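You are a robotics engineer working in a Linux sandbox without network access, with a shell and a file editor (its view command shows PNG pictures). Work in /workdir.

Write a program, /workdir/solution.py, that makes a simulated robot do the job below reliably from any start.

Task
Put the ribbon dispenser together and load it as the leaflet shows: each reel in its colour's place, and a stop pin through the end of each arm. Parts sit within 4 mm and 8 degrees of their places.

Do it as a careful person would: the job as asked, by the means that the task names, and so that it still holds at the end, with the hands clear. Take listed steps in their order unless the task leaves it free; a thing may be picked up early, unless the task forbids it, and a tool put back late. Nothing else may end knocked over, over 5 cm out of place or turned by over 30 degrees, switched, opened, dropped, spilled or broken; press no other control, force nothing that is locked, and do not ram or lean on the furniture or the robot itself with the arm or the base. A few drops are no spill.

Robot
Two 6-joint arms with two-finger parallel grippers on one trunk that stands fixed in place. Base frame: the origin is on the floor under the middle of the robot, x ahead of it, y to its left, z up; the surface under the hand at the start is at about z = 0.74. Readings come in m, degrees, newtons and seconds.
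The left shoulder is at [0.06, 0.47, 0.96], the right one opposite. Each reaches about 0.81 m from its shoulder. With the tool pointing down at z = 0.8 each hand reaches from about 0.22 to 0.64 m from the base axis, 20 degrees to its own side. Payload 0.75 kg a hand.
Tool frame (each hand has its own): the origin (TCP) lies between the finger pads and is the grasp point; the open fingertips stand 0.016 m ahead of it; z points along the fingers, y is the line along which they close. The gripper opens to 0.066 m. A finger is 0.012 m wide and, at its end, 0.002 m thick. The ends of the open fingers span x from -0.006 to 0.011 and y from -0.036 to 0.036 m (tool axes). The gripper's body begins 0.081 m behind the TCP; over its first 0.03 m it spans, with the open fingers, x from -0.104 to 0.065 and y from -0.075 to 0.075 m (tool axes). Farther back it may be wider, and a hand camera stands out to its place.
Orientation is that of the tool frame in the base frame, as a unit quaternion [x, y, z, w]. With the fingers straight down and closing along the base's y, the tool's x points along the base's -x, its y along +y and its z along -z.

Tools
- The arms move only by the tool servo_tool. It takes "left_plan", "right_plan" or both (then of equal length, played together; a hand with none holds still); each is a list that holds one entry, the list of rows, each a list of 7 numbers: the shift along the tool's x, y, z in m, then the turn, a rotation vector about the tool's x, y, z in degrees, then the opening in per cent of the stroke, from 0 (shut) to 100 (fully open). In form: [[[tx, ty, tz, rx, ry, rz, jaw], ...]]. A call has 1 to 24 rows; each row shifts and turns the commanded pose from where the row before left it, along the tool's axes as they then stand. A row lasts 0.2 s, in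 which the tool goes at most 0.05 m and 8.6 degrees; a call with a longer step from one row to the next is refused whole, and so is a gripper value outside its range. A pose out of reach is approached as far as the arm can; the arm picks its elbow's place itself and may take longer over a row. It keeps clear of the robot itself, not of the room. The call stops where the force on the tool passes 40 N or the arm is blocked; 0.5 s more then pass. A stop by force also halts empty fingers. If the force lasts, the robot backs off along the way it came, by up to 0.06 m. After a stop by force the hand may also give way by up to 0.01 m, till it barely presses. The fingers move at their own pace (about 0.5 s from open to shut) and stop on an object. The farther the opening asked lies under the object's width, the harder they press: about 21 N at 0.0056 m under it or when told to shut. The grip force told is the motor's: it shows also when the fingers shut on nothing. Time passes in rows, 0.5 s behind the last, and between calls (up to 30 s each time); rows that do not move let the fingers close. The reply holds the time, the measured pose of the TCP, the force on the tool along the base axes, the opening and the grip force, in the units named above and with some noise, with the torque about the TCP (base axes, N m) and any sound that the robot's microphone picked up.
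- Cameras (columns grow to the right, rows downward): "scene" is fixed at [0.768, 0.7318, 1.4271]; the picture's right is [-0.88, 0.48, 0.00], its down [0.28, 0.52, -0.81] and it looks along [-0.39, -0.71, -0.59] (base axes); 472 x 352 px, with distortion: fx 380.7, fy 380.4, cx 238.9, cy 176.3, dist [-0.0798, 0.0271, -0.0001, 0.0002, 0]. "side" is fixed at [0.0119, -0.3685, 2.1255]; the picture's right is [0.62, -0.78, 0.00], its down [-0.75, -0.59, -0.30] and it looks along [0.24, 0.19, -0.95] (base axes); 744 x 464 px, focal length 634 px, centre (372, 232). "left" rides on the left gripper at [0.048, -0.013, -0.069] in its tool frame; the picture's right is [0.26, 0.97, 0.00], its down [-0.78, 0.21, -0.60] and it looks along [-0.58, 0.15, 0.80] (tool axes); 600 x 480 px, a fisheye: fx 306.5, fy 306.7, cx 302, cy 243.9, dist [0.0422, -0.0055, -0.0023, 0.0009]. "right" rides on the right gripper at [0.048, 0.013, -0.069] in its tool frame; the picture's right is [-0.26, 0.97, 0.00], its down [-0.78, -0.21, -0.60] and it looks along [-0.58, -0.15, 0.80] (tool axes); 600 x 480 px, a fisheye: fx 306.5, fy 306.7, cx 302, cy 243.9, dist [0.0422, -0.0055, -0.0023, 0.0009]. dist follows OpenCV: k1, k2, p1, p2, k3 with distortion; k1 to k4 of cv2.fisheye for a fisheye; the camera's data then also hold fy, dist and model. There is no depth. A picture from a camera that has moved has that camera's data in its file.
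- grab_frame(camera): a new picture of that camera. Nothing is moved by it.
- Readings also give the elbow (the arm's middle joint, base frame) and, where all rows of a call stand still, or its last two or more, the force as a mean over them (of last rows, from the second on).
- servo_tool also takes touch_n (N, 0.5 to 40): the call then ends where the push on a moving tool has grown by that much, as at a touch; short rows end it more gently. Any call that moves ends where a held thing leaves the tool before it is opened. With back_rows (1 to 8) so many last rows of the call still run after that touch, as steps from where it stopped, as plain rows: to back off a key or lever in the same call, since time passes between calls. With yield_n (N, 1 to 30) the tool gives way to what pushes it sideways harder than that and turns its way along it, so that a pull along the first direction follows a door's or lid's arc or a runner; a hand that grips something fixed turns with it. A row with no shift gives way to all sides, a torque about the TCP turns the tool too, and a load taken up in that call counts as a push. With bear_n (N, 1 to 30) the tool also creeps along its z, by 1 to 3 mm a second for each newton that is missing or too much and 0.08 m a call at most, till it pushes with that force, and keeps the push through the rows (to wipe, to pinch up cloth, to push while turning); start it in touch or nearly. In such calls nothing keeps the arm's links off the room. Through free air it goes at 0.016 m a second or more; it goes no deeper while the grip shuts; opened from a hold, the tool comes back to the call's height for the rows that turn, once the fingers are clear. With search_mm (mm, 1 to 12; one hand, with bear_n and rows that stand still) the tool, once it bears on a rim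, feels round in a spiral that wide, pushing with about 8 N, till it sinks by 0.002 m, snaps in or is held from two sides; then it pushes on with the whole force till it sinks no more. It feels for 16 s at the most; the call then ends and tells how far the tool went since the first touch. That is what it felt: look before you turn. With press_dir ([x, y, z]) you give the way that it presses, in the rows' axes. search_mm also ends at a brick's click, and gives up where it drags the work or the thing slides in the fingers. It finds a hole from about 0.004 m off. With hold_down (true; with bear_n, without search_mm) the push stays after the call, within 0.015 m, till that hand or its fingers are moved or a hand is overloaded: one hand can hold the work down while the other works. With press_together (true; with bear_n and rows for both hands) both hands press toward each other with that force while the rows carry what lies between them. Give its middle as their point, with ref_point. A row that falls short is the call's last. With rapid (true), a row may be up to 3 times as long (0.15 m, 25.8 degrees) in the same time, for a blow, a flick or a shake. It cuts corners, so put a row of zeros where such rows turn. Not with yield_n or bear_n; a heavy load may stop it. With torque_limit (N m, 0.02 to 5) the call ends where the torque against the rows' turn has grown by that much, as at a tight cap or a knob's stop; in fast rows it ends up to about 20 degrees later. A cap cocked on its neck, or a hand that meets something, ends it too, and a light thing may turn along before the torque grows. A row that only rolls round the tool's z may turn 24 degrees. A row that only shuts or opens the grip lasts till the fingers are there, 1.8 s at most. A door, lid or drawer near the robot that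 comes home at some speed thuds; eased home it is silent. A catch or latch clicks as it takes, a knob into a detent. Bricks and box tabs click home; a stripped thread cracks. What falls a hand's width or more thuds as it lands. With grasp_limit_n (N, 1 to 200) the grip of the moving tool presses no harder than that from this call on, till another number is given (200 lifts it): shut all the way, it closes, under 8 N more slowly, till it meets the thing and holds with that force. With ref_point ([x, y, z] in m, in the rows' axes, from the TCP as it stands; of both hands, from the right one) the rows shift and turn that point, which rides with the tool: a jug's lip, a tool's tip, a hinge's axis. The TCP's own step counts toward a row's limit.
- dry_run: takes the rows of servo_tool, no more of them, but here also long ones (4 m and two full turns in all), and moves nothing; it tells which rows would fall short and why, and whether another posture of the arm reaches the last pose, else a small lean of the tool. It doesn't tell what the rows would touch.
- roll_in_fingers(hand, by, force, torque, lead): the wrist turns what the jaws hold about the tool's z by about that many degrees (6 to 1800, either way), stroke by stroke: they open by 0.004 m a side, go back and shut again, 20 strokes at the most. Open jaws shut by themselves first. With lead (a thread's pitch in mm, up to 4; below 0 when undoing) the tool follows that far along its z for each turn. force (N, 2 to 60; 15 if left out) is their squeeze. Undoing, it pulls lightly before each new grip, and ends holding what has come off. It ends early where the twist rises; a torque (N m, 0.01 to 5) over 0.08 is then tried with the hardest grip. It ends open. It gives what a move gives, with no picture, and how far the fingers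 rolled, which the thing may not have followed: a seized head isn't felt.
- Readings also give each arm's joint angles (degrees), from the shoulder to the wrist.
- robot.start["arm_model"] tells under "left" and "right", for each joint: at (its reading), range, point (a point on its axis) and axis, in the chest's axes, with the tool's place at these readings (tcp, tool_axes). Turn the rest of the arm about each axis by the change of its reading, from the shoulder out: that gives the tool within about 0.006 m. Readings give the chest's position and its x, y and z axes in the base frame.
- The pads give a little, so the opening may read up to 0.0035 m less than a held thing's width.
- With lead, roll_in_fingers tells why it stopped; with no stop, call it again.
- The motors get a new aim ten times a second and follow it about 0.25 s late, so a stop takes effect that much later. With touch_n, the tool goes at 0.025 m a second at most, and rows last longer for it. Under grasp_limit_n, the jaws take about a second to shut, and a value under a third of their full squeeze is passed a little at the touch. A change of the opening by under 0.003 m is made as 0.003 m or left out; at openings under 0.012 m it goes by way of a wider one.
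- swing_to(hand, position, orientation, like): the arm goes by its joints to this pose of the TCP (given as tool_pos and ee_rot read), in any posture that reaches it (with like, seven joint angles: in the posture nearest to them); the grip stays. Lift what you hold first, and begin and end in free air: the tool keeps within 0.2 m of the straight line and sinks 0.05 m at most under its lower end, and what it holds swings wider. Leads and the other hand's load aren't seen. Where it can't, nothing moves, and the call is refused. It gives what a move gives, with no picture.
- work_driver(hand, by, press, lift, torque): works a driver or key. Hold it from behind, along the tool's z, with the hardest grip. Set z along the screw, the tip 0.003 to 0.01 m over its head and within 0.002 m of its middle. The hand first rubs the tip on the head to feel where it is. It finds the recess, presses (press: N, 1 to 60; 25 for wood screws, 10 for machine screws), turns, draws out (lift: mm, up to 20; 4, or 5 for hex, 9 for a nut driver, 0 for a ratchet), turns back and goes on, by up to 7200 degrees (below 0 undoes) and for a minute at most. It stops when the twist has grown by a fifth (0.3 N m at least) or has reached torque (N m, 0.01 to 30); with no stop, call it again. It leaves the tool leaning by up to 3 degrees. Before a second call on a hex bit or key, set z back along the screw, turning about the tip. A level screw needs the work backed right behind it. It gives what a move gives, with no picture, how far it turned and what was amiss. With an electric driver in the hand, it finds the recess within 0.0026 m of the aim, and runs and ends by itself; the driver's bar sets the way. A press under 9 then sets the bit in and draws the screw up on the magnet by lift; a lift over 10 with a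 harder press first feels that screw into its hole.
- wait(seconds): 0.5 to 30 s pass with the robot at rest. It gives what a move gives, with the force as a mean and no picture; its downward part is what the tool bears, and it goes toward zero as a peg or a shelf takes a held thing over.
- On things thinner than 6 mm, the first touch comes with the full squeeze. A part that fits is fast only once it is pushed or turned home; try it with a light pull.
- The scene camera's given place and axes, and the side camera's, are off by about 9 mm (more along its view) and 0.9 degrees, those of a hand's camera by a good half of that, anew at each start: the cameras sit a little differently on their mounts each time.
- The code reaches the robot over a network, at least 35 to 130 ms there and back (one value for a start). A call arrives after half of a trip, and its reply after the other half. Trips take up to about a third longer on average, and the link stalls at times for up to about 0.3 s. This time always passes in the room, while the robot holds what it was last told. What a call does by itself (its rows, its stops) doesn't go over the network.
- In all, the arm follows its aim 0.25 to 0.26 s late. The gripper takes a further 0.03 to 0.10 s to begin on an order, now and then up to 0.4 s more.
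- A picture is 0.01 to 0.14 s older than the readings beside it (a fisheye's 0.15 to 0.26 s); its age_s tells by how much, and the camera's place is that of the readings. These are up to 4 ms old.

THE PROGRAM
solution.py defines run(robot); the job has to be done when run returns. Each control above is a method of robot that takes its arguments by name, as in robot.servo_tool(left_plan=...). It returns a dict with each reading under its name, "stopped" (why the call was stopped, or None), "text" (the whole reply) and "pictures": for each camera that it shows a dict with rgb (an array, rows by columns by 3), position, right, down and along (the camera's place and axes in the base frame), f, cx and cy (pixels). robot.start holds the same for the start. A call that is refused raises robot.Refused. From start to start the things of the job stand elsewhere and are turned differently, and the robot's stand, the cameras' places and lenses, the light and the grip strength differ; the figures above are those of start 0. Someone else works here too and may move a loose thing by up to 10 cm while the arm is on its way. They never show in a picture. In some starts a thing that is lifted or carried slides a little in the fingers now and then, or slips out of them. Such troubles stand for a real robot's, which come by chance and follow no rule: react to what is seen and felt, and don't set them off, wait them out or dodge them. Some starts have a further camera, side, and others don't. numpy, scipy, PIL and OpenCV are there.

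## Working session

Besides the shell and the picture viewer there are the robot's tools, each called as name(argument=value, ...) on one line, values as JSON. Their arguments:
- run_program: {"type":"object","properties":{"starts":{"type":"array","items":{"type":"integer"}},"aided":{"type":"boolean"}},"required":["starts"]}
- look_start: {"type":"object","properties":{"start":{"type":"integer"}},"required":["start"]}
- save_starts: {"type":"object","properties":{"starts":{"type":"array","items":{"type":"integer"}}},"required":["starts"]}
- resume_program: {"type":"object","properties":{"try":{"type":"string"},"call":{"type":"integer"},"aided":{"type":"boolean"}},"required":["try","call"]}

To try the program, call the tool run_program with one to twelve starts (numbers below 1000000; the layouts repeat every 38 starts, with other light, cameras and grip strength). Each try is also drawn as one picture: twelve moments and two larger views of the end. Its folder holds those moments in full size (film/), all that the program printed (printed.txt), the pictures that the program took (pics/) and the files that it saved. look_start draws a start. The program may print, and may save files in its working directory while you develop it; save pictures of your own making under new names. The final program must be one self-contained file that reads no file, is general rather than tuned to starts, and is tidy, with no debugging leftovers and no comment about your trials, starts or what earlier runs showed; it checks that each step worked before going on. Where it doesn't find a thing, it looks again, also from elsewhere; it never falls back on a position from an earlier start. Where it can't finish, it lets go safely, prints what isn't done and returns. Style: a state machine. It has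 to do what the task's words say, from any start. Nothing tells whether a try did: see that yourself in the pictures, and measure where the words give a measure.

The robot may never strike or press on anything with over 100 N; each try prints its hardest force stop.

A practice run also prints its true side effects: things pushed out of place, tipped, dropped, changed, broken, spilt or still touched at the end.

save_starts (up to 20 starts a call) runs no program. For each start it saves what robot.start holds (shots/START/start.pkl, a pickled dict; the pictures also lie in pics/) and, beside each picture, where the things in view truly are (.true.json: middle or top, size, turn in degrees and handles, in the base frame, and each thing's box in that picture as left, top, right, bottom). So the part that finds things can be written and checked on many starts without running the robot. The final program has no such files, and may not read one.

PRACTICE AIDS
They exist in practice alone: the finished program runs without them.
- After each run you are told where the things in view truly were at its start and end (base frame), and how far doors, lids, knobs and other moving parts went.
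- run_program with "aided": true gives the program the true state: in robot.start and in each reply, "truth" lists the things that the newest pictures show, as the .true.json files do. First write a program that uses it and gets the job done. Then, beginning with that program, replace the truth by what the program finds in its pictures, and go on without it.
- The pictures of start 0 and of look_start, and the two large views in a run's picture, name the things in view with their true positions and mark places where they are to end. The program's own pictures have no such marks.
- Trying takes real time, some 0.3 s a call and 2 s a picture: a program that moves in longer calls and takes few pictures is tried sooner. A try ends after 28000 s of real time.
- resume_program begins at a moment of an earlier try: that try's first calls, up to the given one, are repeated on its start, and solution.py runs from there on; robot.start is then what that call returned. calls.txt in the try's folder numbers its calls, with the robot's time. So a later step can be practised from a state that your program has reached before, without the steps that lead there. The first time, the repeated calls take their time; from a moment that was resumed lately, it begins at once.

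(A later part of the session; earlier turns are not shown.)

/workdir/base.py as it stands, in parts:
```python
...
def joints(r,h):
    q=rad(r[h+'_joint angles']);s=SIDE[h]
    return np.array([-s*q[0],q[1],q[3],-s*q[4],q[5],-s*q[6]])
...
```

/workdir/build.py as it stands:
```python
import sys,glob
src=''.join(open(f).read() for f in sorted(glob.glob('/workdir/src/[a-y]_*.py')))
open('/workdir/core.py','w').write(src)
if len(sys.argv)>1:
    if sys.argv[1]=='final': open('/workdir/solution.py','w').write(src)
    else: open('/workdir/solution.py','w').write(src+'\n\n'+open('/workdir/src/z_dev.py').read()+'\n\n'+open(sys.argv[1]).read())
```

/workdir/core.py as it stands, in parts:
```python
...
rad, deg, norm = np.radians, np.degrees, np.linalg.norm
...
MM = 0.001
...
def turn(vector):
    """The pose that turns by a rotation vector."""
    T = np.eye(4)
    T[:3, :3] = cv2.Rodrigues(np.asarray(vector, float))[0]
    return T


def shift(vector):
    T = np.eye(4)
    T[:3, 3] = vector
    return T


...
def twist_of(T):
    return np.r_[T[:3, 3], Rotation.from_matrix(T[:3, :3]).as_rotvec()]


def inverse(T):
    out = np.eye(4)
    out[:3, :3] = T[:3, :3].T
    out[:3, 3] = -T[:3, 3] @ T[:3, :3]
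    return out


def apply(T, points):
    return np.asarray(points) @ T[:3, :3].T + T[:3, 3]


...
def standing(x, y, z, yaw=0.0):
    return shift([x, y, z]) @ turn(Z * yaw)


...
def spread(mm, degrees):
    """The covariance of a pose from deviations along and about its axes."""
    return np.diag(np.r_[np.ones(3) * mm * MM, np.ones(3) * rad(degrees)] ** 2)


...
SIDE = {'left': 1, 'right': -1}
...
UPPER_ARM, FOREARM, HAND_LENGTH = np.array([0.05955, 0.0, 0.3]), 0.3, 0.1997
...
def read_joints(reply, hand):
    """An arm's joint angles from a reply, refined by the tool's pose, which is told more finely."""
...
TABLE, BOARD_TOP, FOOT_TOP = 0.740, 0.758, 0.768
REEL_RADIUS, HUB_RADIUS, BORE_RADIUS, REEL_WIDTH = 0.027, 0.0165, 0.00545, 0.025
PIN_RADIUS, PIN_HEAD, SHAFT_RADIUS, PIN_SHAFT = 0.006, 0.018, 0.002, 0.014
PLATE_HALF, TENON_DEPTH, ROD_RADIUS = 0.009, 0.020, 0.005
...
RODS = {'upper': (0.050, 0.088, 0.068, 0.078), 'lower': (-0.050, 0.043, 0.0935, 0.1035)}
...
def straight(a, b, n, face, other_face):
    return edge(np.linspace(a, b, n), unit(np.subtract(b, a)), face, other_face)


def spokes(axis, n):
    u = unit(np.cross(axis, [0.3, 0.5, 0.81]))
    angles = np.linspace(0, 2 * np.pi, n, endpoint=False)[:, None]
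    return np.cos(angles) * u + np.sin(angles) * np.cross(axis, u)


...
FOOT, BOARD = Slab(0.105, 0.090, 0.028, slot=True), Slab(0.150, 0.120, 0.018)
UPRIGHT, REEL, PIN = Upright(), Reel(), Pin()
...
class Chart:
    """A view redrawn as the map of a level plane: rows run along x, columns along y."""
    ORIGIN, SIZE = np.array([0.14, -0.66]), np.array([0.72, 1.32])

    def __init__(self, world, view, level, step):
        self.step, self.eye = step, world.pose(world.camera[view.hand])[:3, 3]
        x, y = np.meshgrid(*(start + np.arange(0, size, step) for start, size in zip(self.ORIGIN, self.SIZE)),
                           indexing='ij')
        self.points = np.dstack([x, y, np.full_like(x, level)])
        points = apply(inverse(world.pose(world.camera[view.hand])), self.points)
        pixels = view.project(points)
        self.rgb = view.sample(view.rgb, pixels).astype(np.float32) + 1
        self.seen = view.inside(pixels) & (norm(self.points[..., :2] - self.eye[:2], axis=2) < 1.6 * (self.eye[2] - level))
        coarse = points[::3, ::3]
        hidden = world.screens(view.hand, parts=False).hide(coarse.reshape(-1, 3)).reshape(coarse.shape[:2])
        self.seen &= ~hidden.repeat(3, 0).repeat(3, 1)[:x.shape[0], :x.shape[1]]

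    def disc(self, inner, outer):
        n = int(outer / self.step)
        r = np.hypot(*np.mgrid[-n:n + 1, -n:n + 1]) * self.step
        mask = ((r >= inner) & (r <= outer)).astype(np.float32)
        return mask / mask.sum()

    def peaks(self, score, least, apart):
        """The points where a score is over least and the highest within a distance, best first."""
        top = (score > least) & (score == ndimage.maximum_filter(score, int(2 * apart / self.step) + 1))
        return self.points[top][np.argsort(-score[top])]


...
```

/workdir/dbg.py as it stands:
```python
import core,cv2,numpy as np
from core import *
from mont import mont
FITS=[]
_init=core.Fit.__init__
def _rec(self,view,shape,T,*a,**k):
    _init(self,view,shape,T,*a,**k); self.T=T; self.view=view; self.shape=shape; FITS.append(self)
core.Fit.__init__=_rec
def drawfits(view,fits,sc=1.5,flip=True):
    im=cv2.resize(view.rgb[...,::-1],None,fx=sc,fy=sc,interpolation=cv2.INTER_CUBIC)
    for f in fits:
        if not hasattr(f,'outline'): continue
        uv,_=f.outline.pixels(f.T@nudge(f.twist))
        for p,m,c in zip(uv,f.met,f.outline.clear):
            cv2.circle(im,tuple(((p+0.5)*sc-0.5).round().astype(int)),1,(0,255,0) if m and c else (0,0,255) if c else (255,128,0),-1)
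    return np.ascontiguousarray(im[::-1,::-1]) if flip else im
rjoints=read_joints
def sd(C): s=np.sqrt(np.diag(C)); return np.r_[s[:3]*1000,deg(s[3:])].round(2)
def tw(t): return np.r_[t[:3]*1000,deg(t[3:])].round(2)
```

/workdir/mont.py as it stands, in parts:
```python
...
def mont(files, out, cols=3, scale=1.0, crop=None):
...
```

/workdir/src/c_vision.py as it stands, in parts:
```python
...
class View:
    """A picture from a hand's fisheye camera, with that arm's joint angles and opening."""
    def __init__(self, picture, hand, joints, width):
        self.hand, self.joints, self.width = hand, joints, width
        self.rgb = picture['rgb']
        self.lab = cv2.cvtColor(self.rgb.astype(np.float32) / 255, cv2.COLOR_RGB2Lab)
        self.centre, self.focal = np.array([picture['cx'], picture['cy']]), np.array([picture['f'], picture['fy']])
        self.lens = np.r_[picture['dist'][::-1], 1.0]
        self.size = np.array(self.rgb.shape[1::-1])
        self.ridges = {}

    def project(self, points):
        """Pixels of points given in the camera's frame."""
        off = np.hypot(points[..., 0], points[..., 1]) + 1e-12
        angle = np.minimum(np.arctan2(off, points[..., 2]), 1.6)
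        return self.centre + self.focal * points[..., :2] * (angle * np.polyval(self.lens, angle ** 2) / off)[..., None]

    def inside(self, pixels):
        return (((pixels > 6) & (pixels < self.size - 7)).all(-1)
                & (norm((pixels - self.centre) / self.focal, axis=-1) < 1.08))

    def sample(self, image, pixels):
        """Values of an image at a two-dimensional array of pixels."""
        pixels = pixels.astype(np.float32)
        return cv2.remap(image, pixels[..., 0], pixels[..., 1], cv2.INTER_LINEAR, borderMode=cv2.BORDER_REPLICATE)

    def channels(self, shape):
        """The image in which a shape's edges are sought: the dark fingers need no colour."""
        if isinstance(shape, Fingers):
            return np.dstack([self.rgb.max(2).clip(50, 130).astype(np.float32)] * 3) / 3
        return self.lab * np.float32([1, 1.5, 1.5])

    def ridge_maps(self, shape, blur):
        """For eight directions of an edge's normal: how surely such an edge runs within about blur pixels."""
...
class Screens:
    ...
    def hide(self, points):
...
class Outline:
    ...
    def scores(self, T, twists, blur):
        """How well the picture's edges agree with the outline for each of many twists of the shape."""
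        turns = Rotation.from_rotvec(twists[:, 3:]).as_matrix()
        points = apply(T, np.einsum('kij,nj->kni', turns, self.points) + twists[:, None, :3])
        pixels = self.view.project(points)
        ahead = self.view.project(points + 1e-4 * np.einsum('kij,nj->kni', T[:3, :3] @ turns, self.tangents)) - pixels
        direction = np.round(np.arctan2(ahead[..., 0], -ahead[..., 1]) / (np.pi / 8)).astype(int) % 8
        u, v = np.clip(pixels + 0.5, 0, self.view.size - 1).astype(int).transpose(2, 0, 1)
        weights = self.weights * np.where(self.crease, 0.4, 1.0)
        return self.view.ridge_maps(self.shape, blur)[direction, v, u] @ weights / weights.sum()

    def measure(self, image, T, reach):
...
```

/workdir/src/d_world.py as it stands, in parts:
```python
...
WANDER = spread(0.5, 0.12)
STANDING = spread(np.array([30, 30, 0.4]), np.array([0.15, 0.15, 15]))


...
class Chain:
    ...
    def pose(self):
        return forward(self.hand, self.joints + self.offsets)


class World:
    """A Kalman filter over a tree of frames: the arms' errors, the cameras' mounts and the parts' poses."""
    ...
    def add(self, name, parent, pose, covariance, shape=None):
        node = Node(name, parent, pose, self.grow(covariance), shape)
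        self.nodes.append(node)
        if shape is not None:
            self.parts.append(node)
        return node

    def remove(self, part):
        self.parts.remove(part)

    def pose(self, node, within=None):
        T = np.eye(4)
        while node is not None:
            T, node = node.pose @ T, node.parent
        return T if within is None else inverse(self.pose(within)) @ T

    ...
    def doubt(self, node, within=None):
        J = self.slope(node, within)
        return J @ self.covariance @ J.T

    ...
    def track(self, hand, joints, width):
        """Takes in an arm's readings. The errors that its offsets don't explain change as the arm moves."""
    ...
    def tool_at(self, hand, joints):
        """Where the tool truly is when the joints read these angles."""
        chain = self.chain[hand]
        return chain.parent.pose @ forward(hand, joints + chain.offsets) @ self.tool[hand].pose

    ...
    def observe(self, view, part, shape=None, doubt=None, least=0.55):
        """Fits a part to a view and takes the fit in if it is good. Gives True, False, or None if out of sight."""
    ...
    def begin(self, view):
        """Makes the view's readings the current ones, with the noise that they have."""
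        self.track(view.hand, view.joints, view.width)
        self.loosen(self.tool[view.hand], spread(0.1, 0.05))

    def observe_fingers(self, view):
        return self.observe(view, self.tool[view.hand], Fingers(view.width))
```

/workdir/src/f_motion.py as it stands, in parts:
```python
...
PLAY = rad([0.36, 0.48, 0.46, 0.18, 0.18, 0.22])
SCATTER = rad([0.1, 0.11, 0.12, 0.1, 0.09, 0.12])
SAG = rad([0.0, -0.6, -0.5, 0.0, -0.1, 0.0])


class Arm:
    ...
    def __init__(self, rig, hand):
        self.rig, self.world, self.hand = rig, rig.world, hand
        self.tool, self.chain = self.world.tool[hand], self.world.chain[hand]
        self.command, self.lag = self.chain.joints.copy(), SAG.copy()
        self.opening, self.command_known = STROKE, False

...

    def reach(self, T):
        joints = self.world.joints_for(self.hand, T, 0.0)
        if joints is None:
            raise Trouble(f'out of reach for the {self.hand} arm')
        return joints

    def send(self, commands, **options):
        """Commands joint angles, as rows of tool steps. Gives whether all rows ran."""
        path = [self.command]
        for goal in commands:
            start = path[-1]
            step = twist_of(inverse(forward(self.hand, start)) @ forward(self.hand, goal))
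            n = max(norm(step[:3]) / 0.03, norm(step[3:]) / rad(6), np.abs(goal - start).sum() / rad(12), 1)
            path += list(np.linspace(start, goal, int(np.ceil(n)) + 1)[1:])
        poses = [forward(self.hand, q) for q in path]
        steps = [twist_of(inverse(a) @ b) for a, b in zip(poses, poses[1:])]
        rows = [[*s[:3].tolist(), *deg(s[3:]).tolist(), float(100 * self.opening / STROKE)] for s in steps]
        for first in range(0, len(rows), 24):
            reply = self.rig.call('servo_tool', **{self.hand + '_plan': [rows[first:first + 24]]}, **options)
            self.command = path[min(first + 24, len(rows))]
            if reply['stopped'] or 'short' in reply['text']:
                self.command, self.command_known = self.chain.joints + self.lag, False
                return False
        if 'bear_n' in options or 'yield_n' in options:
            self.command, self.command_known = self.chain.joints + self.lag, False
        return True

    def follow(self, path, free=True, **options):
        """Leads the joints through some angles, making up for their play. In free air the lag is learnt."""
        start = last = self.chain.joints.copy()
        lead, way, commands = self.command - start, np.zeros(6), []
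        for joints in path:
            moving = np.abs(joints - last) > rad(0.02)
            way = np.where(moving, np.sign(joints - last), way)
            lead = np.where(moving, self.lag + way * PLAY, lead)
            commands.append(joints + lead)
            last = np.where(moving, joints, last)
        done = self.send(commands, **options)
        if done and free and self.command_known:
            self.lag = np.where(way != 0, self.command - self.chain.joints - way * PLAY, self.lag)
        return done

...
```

```bash
cd /workdir && cat > src/e_finding.py <<'E'


# ---------------------------------------------------------------- finding things

# Each ribbon's red, green and blue as shares of those of the white hub beside it.
RIBBONS = {'red': (0.98, 0.16, 0.20), 'orange': (1.02, 0.51, 0.06), 'yellow': (1.05, 0.94, 0.24),
           'green': (0.16, 0.52, 0.21), 'blue': (0.20, 0.42, 0.81), 'purple': (0.53, 0.27, 0.77),
           'pink': (1.07, 0.72, 0.84), 'cream': (1.03, 1.00, 0.85), 'teal': (0.12, 0.63, 0.62),
           'brown': (0.46, 0.28, 0.14)}


class Chart:
    """A view redrawn as the map of a level plane: rows run along x, columns along y."""
    ORIGIN, SIZE = np.array([0.14, -0.66]), np.array([0.72, 1.32])

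    def __init__(self, world, view, level, step):
        self.step, camera = step, world.pose(world.camera[view.hand])
        x, y = np.meshgrid(*(start + np.arange(0, size, step) for start, size in zip(self.ORIGIN, self.SIZE)),
                           indexing='ij')
        self.sights = apply(inverse(camera), np.dstack([x, y, np.full_like(x, level)])).astype(np.float32)
        pixels = view.project(self.sights)
        self.rgb = view.sample(view.rgb, pixels).astype(np.float32) + 1
        coarse = self.sights[::3, ::3]
        hidden = world.screens(view.hand, parts=False).hide(coarse.reshape(-1, 3)).reshape(coarse.shape[:2])
        self.seen = view.inside(pixels) & ~hidden.repeat(3, 0).repeat(3, 1)[:x.shape[0], :x.shape[1]]
        self.seen &= np.hypot(x - camera[0, 3], y - camera[1, 3]) < 1.4 * (camera[2, 3] - level)

    def mean(self, image, inner, outer):
        """The mean of an image over a ring about each place."""
        n = int(outer / self.step)
        r = np.hypot(*np.mgrid[-n:n + 1, -n:n + 1]) * self.step
        mask = ((r >= inner) & (r <= outer)).astype(np.float32)
        return cv2.filter2D(image.astype(np.float32), -1, mask / mask.sum())

    def peaks(self, score, least, apart):
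        """The cells where a score is over least and the highest within a distance, best first."""
        top = (score > least) & (score == ndimage.maximum_filter(score, int(2 * apart / self.step) + 1))
        return [tuple(cell) for cell in np.argwhere(top)[np.argsort(-score[top])]]


def spot_reels(world, view):
    """Lines of sight to white hubs with a dark bore."""
    chart = Chart(world, view, BOARD_TOP + REEL_WIDTH, 0.002)
    white = chart.rgb.min(2)
    hub, square, bright, seen = (chart.mean(image, 0.008, 0.0135)
                                 for image in (white, white ** 2, chart.rgb.max(2), chart.seen))
    score = 1 - (chart.mean(white, 0, 0.003) + 2 * np.sqrt(np.abs(square - hub ** 2)) + bright - hub) / hub
    return [chart.sights[cell] for cell in chart.peaks(score * (seen > 0.99), 0.05, 0.02)[:14]]


def spot_pins(world, view):
    """Lines of sight to small red spots."""
    chart = Chart(world, view, BOARD_TOP + PIN_HEAD / 2, 0.002)
    red = (chart.rgb[..., 0] > 2 * chart.rgb[..., 1:].max(2)) & (chart.rgb[..., 0] > 40)
    score = chart.mean(red, 0, 0.008) - 3 * chart.mean(red, 0.018, 0.03)
    return [chart.sights[cell] for cell in chart.peaks(score * chart.seen, 0.25, 0.02)[:10]]


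def spot_slabs(world, view, shape, white):
    """Lines of sight to the middle of the brown foot or of blue-grey boards, each with its yaw."""
    chart = Chart(world, view, FOOT_TOP if shape is FOOT else BOARD_TOP, 0.005)
    red, green, blue = np.log(chart.rgb / white).transpose(2, 0, 1)
    if shape is FOOT:
        like = (red - green > 0.24) & (red - green < 0.6) & (red - blue > 0.5)
    else:
        like = (blue - red > 0.03) & (blue - red < 0.5) & (blue > -1.2)
    votes = np.where(chart.seen, np.where(like, 1, -0.6), 0).astype(np.float32)
    grid = np.dstack([*np.mgrid[-45:46, -45:46] * chart.step, np.zeros((91, 91))])
    yaws, scores = rad(np.arange(-90, 90, 3)), []
    for yaw in yaws:
        beyond = (np.abs(apply(turn(-Z * yaw), grid)[..., :2]) - shape.half).max(2)
        stencil = np.where(beyond < 0, 1, np.where(beyond < 0.03, -0.7, 0)) / (beyond < 0).sum()
        scores.append(cv2.filter2D(votes, -1, stencil.astype(np.float32), borderType=cv2.BORDER_CONSTANT))
    scores = np.array(scores)
    return [(chart.sights[i, j], yaws[scores[:, i, j].argmax()]) for i, j in chart.peaks(scores.max(0), 0.55, 0.15)]


def spot_upright(world, views, white):
    """Likely places (x, y, yaw) of the standing upright, from its edges in several views at once."""
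    lines = [straight([-0.9 * end, y + s * ROD_RADIUS, z], [0.9 * end, y + s * ROD_RADIUS, z], 6, Z, Z)
             for y, z, _, end in RODS.values() for s in (1, -1)]
    for x in (-PLATE_HALF, PLATE_HALF):
        lines += [straight([x, -0.058, 0.0645], [x, 0.032, 0.1075], 5, Z, Z),
                  straight([x, 0.072, 0.02], [x, 0.072, 0.09], 3, Z, Z),
                  straight([x, -0.072, 0.01], [x, -0.072, 0.04], 2, Z, Z)]
    samples, sheets = np.vstack(lines).astype(np.float32), []
    for view in views:
        red, green, blue = np.log((cv2.blur(view.rgb, (3, 3)) + 1.0) / white).transpose(2, 0, 1)
        wood = ((red - blue > 0.2) & (red - green < 0.3) & (red > -1.3)).astype(np.uint8)
        shown = cv2.erode((red > -1.3).astype(np.uint8), np.ones((9, 9))) * view.inside(np.indices(view.size).T)
        back = inverse(world.tool_at(view.hand, view.joints) @ world.camera[view.hand].pose).astype(np.float32)
        sheets.append((view, back, shown, shown * cv2.dilate(wood, np.ones((5, 5)))))

    def merit(places, blur):
        turns = Rotation.from_rotvec(places[:, 2:] * Z).as_matrix().astype(np.float32).transpose(0, 2, 1)
        points = samples[:, :3] @ turns + np.c_[places[:, :2], np.full(len(places), 0.762)][:, None].astype(np.float32)
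        tangents, total, count = samples[:, 3:6] @ turns, 0.0, 30.0
        for view, back, shown, gate in sheets:
            direction, v, u = view.cells(apply(back, points), tangents @ back[:3, :3].T)
            total += (view.ridge_maps(UPRIGHT, blur)[direction, v, u] * gate[v, u]).sum(1)
            count += shown[v, u].sum(1)
        return total / count

    places = np.mgrid[0.25:0.78:0.012, -0.05:0.56:0.012, 0:2 * np.pi:rad(10)].reshape(3, -1).T
    for blur, step, kept in ((5, 4, 1500), (3, 2, 300), (2, 1, 60), (1, 0, 60)):
        merits = np.concatenate([merit(batch, blur) for batch in np.array_split(places, len(places) // 4000 + 1)])
        best = places[np.argsort(-merits)[:kept]]
        places = np.repeat(best, 25, 0) + step * world.random.standard_normal((25 * kept, 3)) * [MM, MM, rad(0.8)]
    distinct = []
    for place in best:
        if all(norm((place - other) * [1, 1, 0.1]) > 0.02 for other in distinct):
            distinct.append(place)
    return distinct[:4]


def reel_shades(world, view, reel):
    """The colours of a reel's ribbon and hub, or None if too little of its face shows."""
    T = world.pose(reel, world.camera[view.hand])
    face, screens, shades = -np.sign(T[:3, 2] @ T[:3, 3]) * REEL_WIDTH / 2 * Z, world.screens(view.hand, reel), []
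    for radius in (0.022, 0.011):
        points = apply(T, face + radius * spokes(Z, 24))
        pixels = view.project(points)
        pixels = pixels[view.inside(pixels) & ~screens.hide(points)]
        if len(pixels) < 14:
            return None
        shades.append(np.median(view.sample(view.rgb, pixels[None])[0], axis=0) + 1)
    return shades


def ribbon_name(ribbon, hub):
    misses = {name: norm(ribbon / hub - shares) for name, shares in RIBBONS.items()}
    name = min(misses, key=misses.get)
    return name if misses[name] < 0.2 else None


class Scene:
    """The parts of the job: finds them in views and follows them from view to view."""

    def __init__(self, world):
        self.world, self.named, self.pins, self.white = world, {}, [], {}

    def known(self, name):
        return name in self.named and not self.named[name].lost

    def ground(self, point):
        """The height of what lies at a place: the foot, a board or the table."""
        for part in self.world.parts:
            if isinstance(part.shape, Slab) and not part.lost:
                T = self.world.pose(part)
                if (np.abs(apply(inverse(T), point)[:2]) < part.shape.half).all():
                    return T[2, 3]
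        return TABLE

    def meet(self, view, sight, level):
        """Where a line of sight meets a level."""
        camera = self.world.pose(self.world.camera[view.hand])
        way = camera[:3, :3] @ sight
        return camera[:3, 3] + way * (level - camera[2, 3]) / way[2]

    def audition(self, view, shape, pose, mm, degrees, least):
        """A new part at about this pose, if its outline is there in the view; otherwise None."""
        part = self.world.add(None, None, pose, standing_doubt(shape, 30, 15), shape)
        if self.world.observe(view, part, doubt=spread(np.array([mm, mm, 1]), np.array([0.3, 0.3, degrees])),
                              least=least):
            return part
        return self.world.discard(part)

    def christen(self, part, name):
        """Gives a new part its name, in place of the part that had it."""
        if name in self.named:
            self.world.parts.remove(self.named[name])
        part.name, self.named[name] = name, part

    def crowded(self, point, shape, distance):
        return any(part.shape is shape and not part.lost and norm(self.world.pose(part)[:2, 3] - point[:2]) < distance
                   for part in self.world.parts)

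    def find_reels(self, view):
        for sight in spot_reels(self.world, view):
            point = self.meet(view, sight, BOARD_TOP + REEL_WIDTH)
            if self.crowded(point, REEL, 0.03):
                continue
            boards_known = all(self.known(hand + ' board') for hand in SIDE)
            ground = self.ground(point) if boards_known else BOARD_TOP
            point = self.meet(view, sight, ground + REEL_WIDTH) - REEL_WIDTH / 2 * Z
            reel = self.audition(view, REEL, shift(point), 2, 0, 0.75)
            shades = reel and reel_shades(self.world, view, reel)
            name = shades and ribbon_name(*shades)
            if name and (name not in self.named or self.named[name].parent is None):
                self.christen(reel, name)
                self.white[view.hand] = shades[1]
            elif reel:
                self.world.parts.remove(reel)

    def find_slabs(self, view):
        for shape, level, names in ((FOOT, FOOT_TOP, ['foot']), (BOARD, BOARD_TOP, ['left board', 'right board'])):
            if view.hand not in self.white or all(map(self.known, names)):
                continue
            for sight, yaw in spot_slabs(self.world, view, shape, self.white[view.hand]):
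                point = self.meet(view, sight, level)
                name = names[0] if point[1] > 0 else names[-1]
                slab = not self.known(name) and self.audition(view, shape, standing(*point, yaw), 6, 2, 0.7)
                if slab:
                    self.christen(slab, name)

    def find_pins(self, view):
        self.pins = [pin for pin in self.pins if not pin.lost]
        for sight in spot_pins(self.world, view) if len(self.pins) < 4 else ():
            point = self.meet(view, sight, BOARD_TOP + PIN_HEAD / 2) - PIN_HEAD / 2 * Z
            if self.ground(point) == TABLE or self.crowded(point, PIN, 0.02) or self.crowded(point, REEL, 0.03):
                continue
            pin = self.audition(view, PIN, shift(point), 2, 0, 0.6)
            if pin:
                pin.name = 'pin'
                self.pins.append(pin)

    def find_upright(self, views):
        """Looks for the upright in several views of one camera; it stands on the table or in a board's slot."""
        for x, y, yaw in spot_upright(self.world, views, self.white[views[0].hand]):
            level = TABLE + TENON_DEPTH + (0.004 if self.ground([x, y, 0]) > TABLE else 0)
            part, votes = self.world.add(None, None, standing(x, y, level, yaw), standing_doubt(UPRIGHT, 3, 2), UPRIGHT), []
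            for view in views:
                self.world.begin(view)
                votes.append(self.world.observe(view, part))
            if votes.count(True) > max(1, votes.count(False)):
                return self.christen(part, 'upright')
            self.world.discard(part)

    def follow(self, view, first=()):
        """Fits the known parts near the camera, the large ones first. Gives the outcome for each."""
        camera = self.world.camera[view.hand]
        near = [part for part in self.world.parts if not part.lost and part not in first
                and norm(self.world.pose(part, camera)[:3, 3]) < (0.3 if part.shape is PIN else 0.5)]
        near.sort(key=lambda part: (not isinstance(part.shape, Slab), norm(self.world.pose(part, camera)[:3, 3])))
        return {part: self.world.observe(view, part) for part in near + list(first)}
E
python3 - <<'E'
s=open('/workdir/src/d_world.py').read()
s=s.replace("STANDING = spread(np.array([30, 30, 0.4]), np.array([0.15, 0.15, 15]))\n",'''

def standing_doubt(shape, mm, degrees):
    """The covariance of a part that stands flat at a known level."""
    return spread(np.array([mm, mm, 0.5]), np.array([0.15, 0.15, 0.1 if shape.round else degrees]))
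''')
s=s.replace('''    def remove(self, part):
        self.parts.remove(part)
''','''    def discard(self, part):
        """Takes back the part that was added last."""
        self.parts.remove(part)
        self.nodes.remove(part)
        self.covariance = self.covariance[:-6, :-6]
''')
open('/workdir/src/d_world.py','w').write(s)
s=open('/workdir/src/c_vision.py').read()
s=s.replace('''        pixels = self.view.project(points)
        ahead = self.view.project(points + 1e-4 * np.einsum('kij,nj->kni', T[:3, :3] @ turns, self.tangents)) - pixels
        direction = np.round(np.arctan2(ahead[..., 0], -ahead[..., 1]) / (np.pi / 8)).astype(int) % 8
        u, v = np.clip(pixels + 0.5, 0, self.view.size - 1).astype(int).transpose(2, 0, 1)
        weights = self.weights * np.where(self.crease, 0.4, 1.0)
        return self.view.ridge_maps(self.shape, blur)[direction, v, u] @ weights / weights.sum()
''','''        cells = self.view.cells(points, np.einsum('kij,nj->kni', T[:3, :3] @ turns, self.tangents))
        weights = self.weights * np.where(self.crease, 0.4, 1.0)
        return self.view.ridge_maps(self.shape, blur)[cells] @ weights / weights.sum()
''')
s=s.replace('''    def channels(self, shape):''','''    def cells(self, points, tangents):
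        """Where in the ridge maps some edge samples fall: direction, row and column."""
        pixels = self.project(points)
        ahead = self.project(points + 5e-4 * tangents) - pixels
        direction = np.round(np.arctan2(ahead[..., 0], -ahead[..., 1]) / (np.pi / 8)).astype(int) % 8
        u, v = np.clip(pixels + 0.5, 0, self.size - 1).astype(int).transpose(2, 0, 1)
        return direction, v, u

    def channels(self, shape):''')
s=s.replace("""self.centre, self.focal = np.array([picture['cx'], picture['cy']]), np.array([picture['f'], picture['fy']])
        self.lens = np.r_[picture['dist'][::-1], 1.0]""","""self.centre = np.float32([picture['cx'], picture['cy']])
        self.focal, self.lens = np.float32([picture['f'], picture['fy']]), np.float32([*picture['dist'][::-1], 1])""")
open('/workdir/src/c_vision.py','w').write(s)
s=open('/workdir/src/f_motion.py').read()
s=s.replace("SAG = rad([0.0, -0.6, -0.5, 0.0, -0.1, 0.0])\n",'''

def sag(q):
    """How far the command of each joint lies from where its own weight lets it rest."""
    wrist_radius = UPPER_ARM[0] * np.cos(q[1]) + UPPER_ARM[2] * np.sin(q[1]) + FOREARM * np.sin(q[1] + q[2])
    return rad([0.0, -2.3 * wrist_radius, -0.45, 0.0, -0.1, 0.0])
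''')
s=s.replace("self.chain.joints.copy(), SAG.copy()","self.chain.joints.copy(), np.zeros(6)")
s=s.replace("self.command, self.command_known = self.chain.joints + self.lag, False","self.command, self.command_known = self.at_rest(), False")
s=s.replace("lead = np.where(moving, self.lag + way * PLAY, lead)","lead = np.where(moving, sag(joints) + self.lag + way * PLAY, lead)")
s=s.replace("            self.lag = np.where(way != 0, self.command - self.chain.joints - way * PLAY, self.lag)","            self.lag += 0.5 * (way != 0) * (self.command - self.at_rest() - way * PLAY)")
s=s.replace('''    def reach(self, T):''','''    def at_rest(self):
        """The command at which the joints stay where they are without straining."""
        return self.chain.joints + sag(self.chain.joints) + self.lag

    def reach(self, T):''')
open('/workdir/src/f_motion.py','w').write(s)
E
python3 build.py; cat > t16.py <<'E'
from dbg import *
import pickle,json,time,sys
np.set_printoptions(suppress=True,linewidth=200,precision=2)
for st in sys.argv[1:]:
    V=pickle.load(open(f'runs/010_start{st}/views.pkl','rb'));W=World();S=Scene(W);ims=[];views=[];t0=time.time()
    for i in (1,2,3,0,4,6,7,8,5,9):
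        pic,h,r=V[i];FITS.clear()
        for k in SIDE: W.track(k,read_joints(r,k),r[k+'_gripper_width'])
        v=View(pic,h,read_joints(r,h),r[h+'_gripper_width']); W.begin(v); W.observe_fingers(v)
        o=S.follow(v); S.find_reels(v); S.find_slabs(v); S.find_pins(v); views.append(v)
        print(i,'%.1f'%(time.time()-t0),[p.name for p in o if o[p] is False],len(S.named),len(S.pins),end='|'); ims.append(drawfits(v,FITS,1))
        if i==0:
            print(np.round(spot_upright(W,views,S.white['left']),3)*[1,1,57.3]); S.find_upright(views)
    print()
    for p in W.parts:
        if p.shape not in(REEL,PIN) or p.name in('red','green','pin'): print(p.name,tw(twist_of(p.pose))[[0,1,2,5]],sd(W.doubt(p))[[0,1,5]],end='; ')
    print([deg(W.chain[h].offsets) for h in SIDE])
mont([ims[i] for i in (0,1,2,5,6,8)],'v/a.png',3,1)
E
python3 t16.py 8 20 15
```

```text
1 1.1 [] 4 0|2 2.3 [] 6 0|3 3.4 [] 7 0|0 4.3 [] 8 0|[[  0.69   0.26 155.97]]
4 12.5 [] 9 0|6 13.6 [] 9 0|7 14.9 ['foot', 'purple'] 11 0|8 17.6 ['foot', 'purple', 'green'] 13 0|5 18.8 ['foot', 'purple', 'teal', 'orange', 'green'] 13 0|9 19.5 ['orange', 'green', 'teal'] 13 0|
red [451.74 310.28 770.28   0.  ] [1.62 1.65 0.1 ]; left board [523.87 296.67 758.31  -9.69] [1.66 1.69 0.24]; foot [556.63 -26.2  768.25 -85.63] [1.76 1.99 0.28]; upright [690.3  263.84 759.86 154.9 ] [1.76 1.96 0.27]; green [ 445.49 -329.95  770.26   -0.  ] [2.16 2.09 0.1 ]; [array([-0.38,  0.35, -0.21, -0.44,  1.24, -1.38]), array([ 2.41,  0.48, -1.1 ,  6.22,  4.93, -1.04])]
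1 1.1 [] 5 0|2 1.9 [] 5 0|3 2.8 [] 6 0|0 3.3 [] 7 0|[[  0.59   0.36 277.16]]
4 10.5 [] 8 0|6 11.6 [] 13 4|7 12.2 [] 13 4|8 12.8 [] 13 4|5 13.3 [] 13 4|9 13.6 [] 13 4|
red [379.73 327.61 770.68   0.  ] [1.55 1.32 0.1 ]; foot [632.22 100.96 767.63  -2.79] [1.33 1.62 0.18]; upright [594.92 367.71 760.87 -83.15] [1.68 1.55 0.2 ]; green [ 496.84 -372.28  770.03    0.  ] [1.45 1.44 0.1 ]; right board [ 530.16 -285.74  758.39    0.12] [1.36 1.49 0.17]; pin [ 633.55 -210.08  757.97   -0.  ] [1.57 1.7  0.1 ]; pin [ 636.97 -360.75  757.95    0.  ] [1.72 1.71 0.1 ]; pin [ 634.83 -310.45  757.96    0.  ] [1.69 1.71 0.1 ]; pin [ 635.4  -260.22  757.96   -0.  ] [1.63 1.71 0.1 ]; [array([ 0.29,  0.49, -0.14, -0.53, -0.95, -1.19]), array([ 0.22,  0.46, -0.61,  0.11, -2.18, -3.26])]
1 1.2 [] 5 0|2 2.1 [] 6 0|3 2.7 [] 6 0|0 3.4 [] 6 0|[[ 0.6   0.3  69.79]]
4 10.1 [] 7 0|6 11.6 [] 13 0|7 12.5 [] 13 1|8 13.8 [] 13 1|5 14.7 [] 14 1|9 15.0 [] 14 2|
red [286.4  285.39 770.2   -0.  ] [1.6  1.26 0.1 ]; left board [414.27 286.19 758.7    0.54] [1.6  1.34 0.23]; upright [598.72 301.62 759.61  70.24] [1.63 1.74 0.25]; green [ 375.42 -408.76  770.04    0.  ] [1.48 1.31 0.1 ]; right board [ 412.31 -323.46  759.06   -1.58] [1.37 1.35 0.19]; pin [ 516.44 -404.1   757.98    0.  ] [1.51 1.56 0.1 ]; foot [439.89 -39.63 767.86 -44.9 ] [1.42 1.25 0.25]; pin [ 513.63 -350.19  757.98   -0.  ] [1.75 1.56 0.1 ]; [array([ 0.48, -0.3 ,  0.22, -0.22,  3.38, -1.23]), array([ 1.09, -0.07,  0.02, -0.91, -0.2 ,  2.06])]
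```

```bash
cd /workdir; ls; wc -l src/*
```

```text
__pycache__
ba.py
ba16.pkl
base.py
build.py
core.py
dbg.py
exp1.py
exp2.py
mont.py
pics
runs
shots
solution.py
src
start0
t0.py
t1.py
t10.py
t11.py
t12.py
t13.py
t14.py
t15.py
t16.py
t2.py
t3.py
t4.py
t5.py
t6.py
t7.py
t8.py
v
  206 src/a_geometry.py
  175 src/b_shapes.py
  205 src/c_vision.py
  179 src/d_world.py
  235 src/e_finding.py
  234 src/f_motion.py
    4 src/z_dev.py
 1238 total
```

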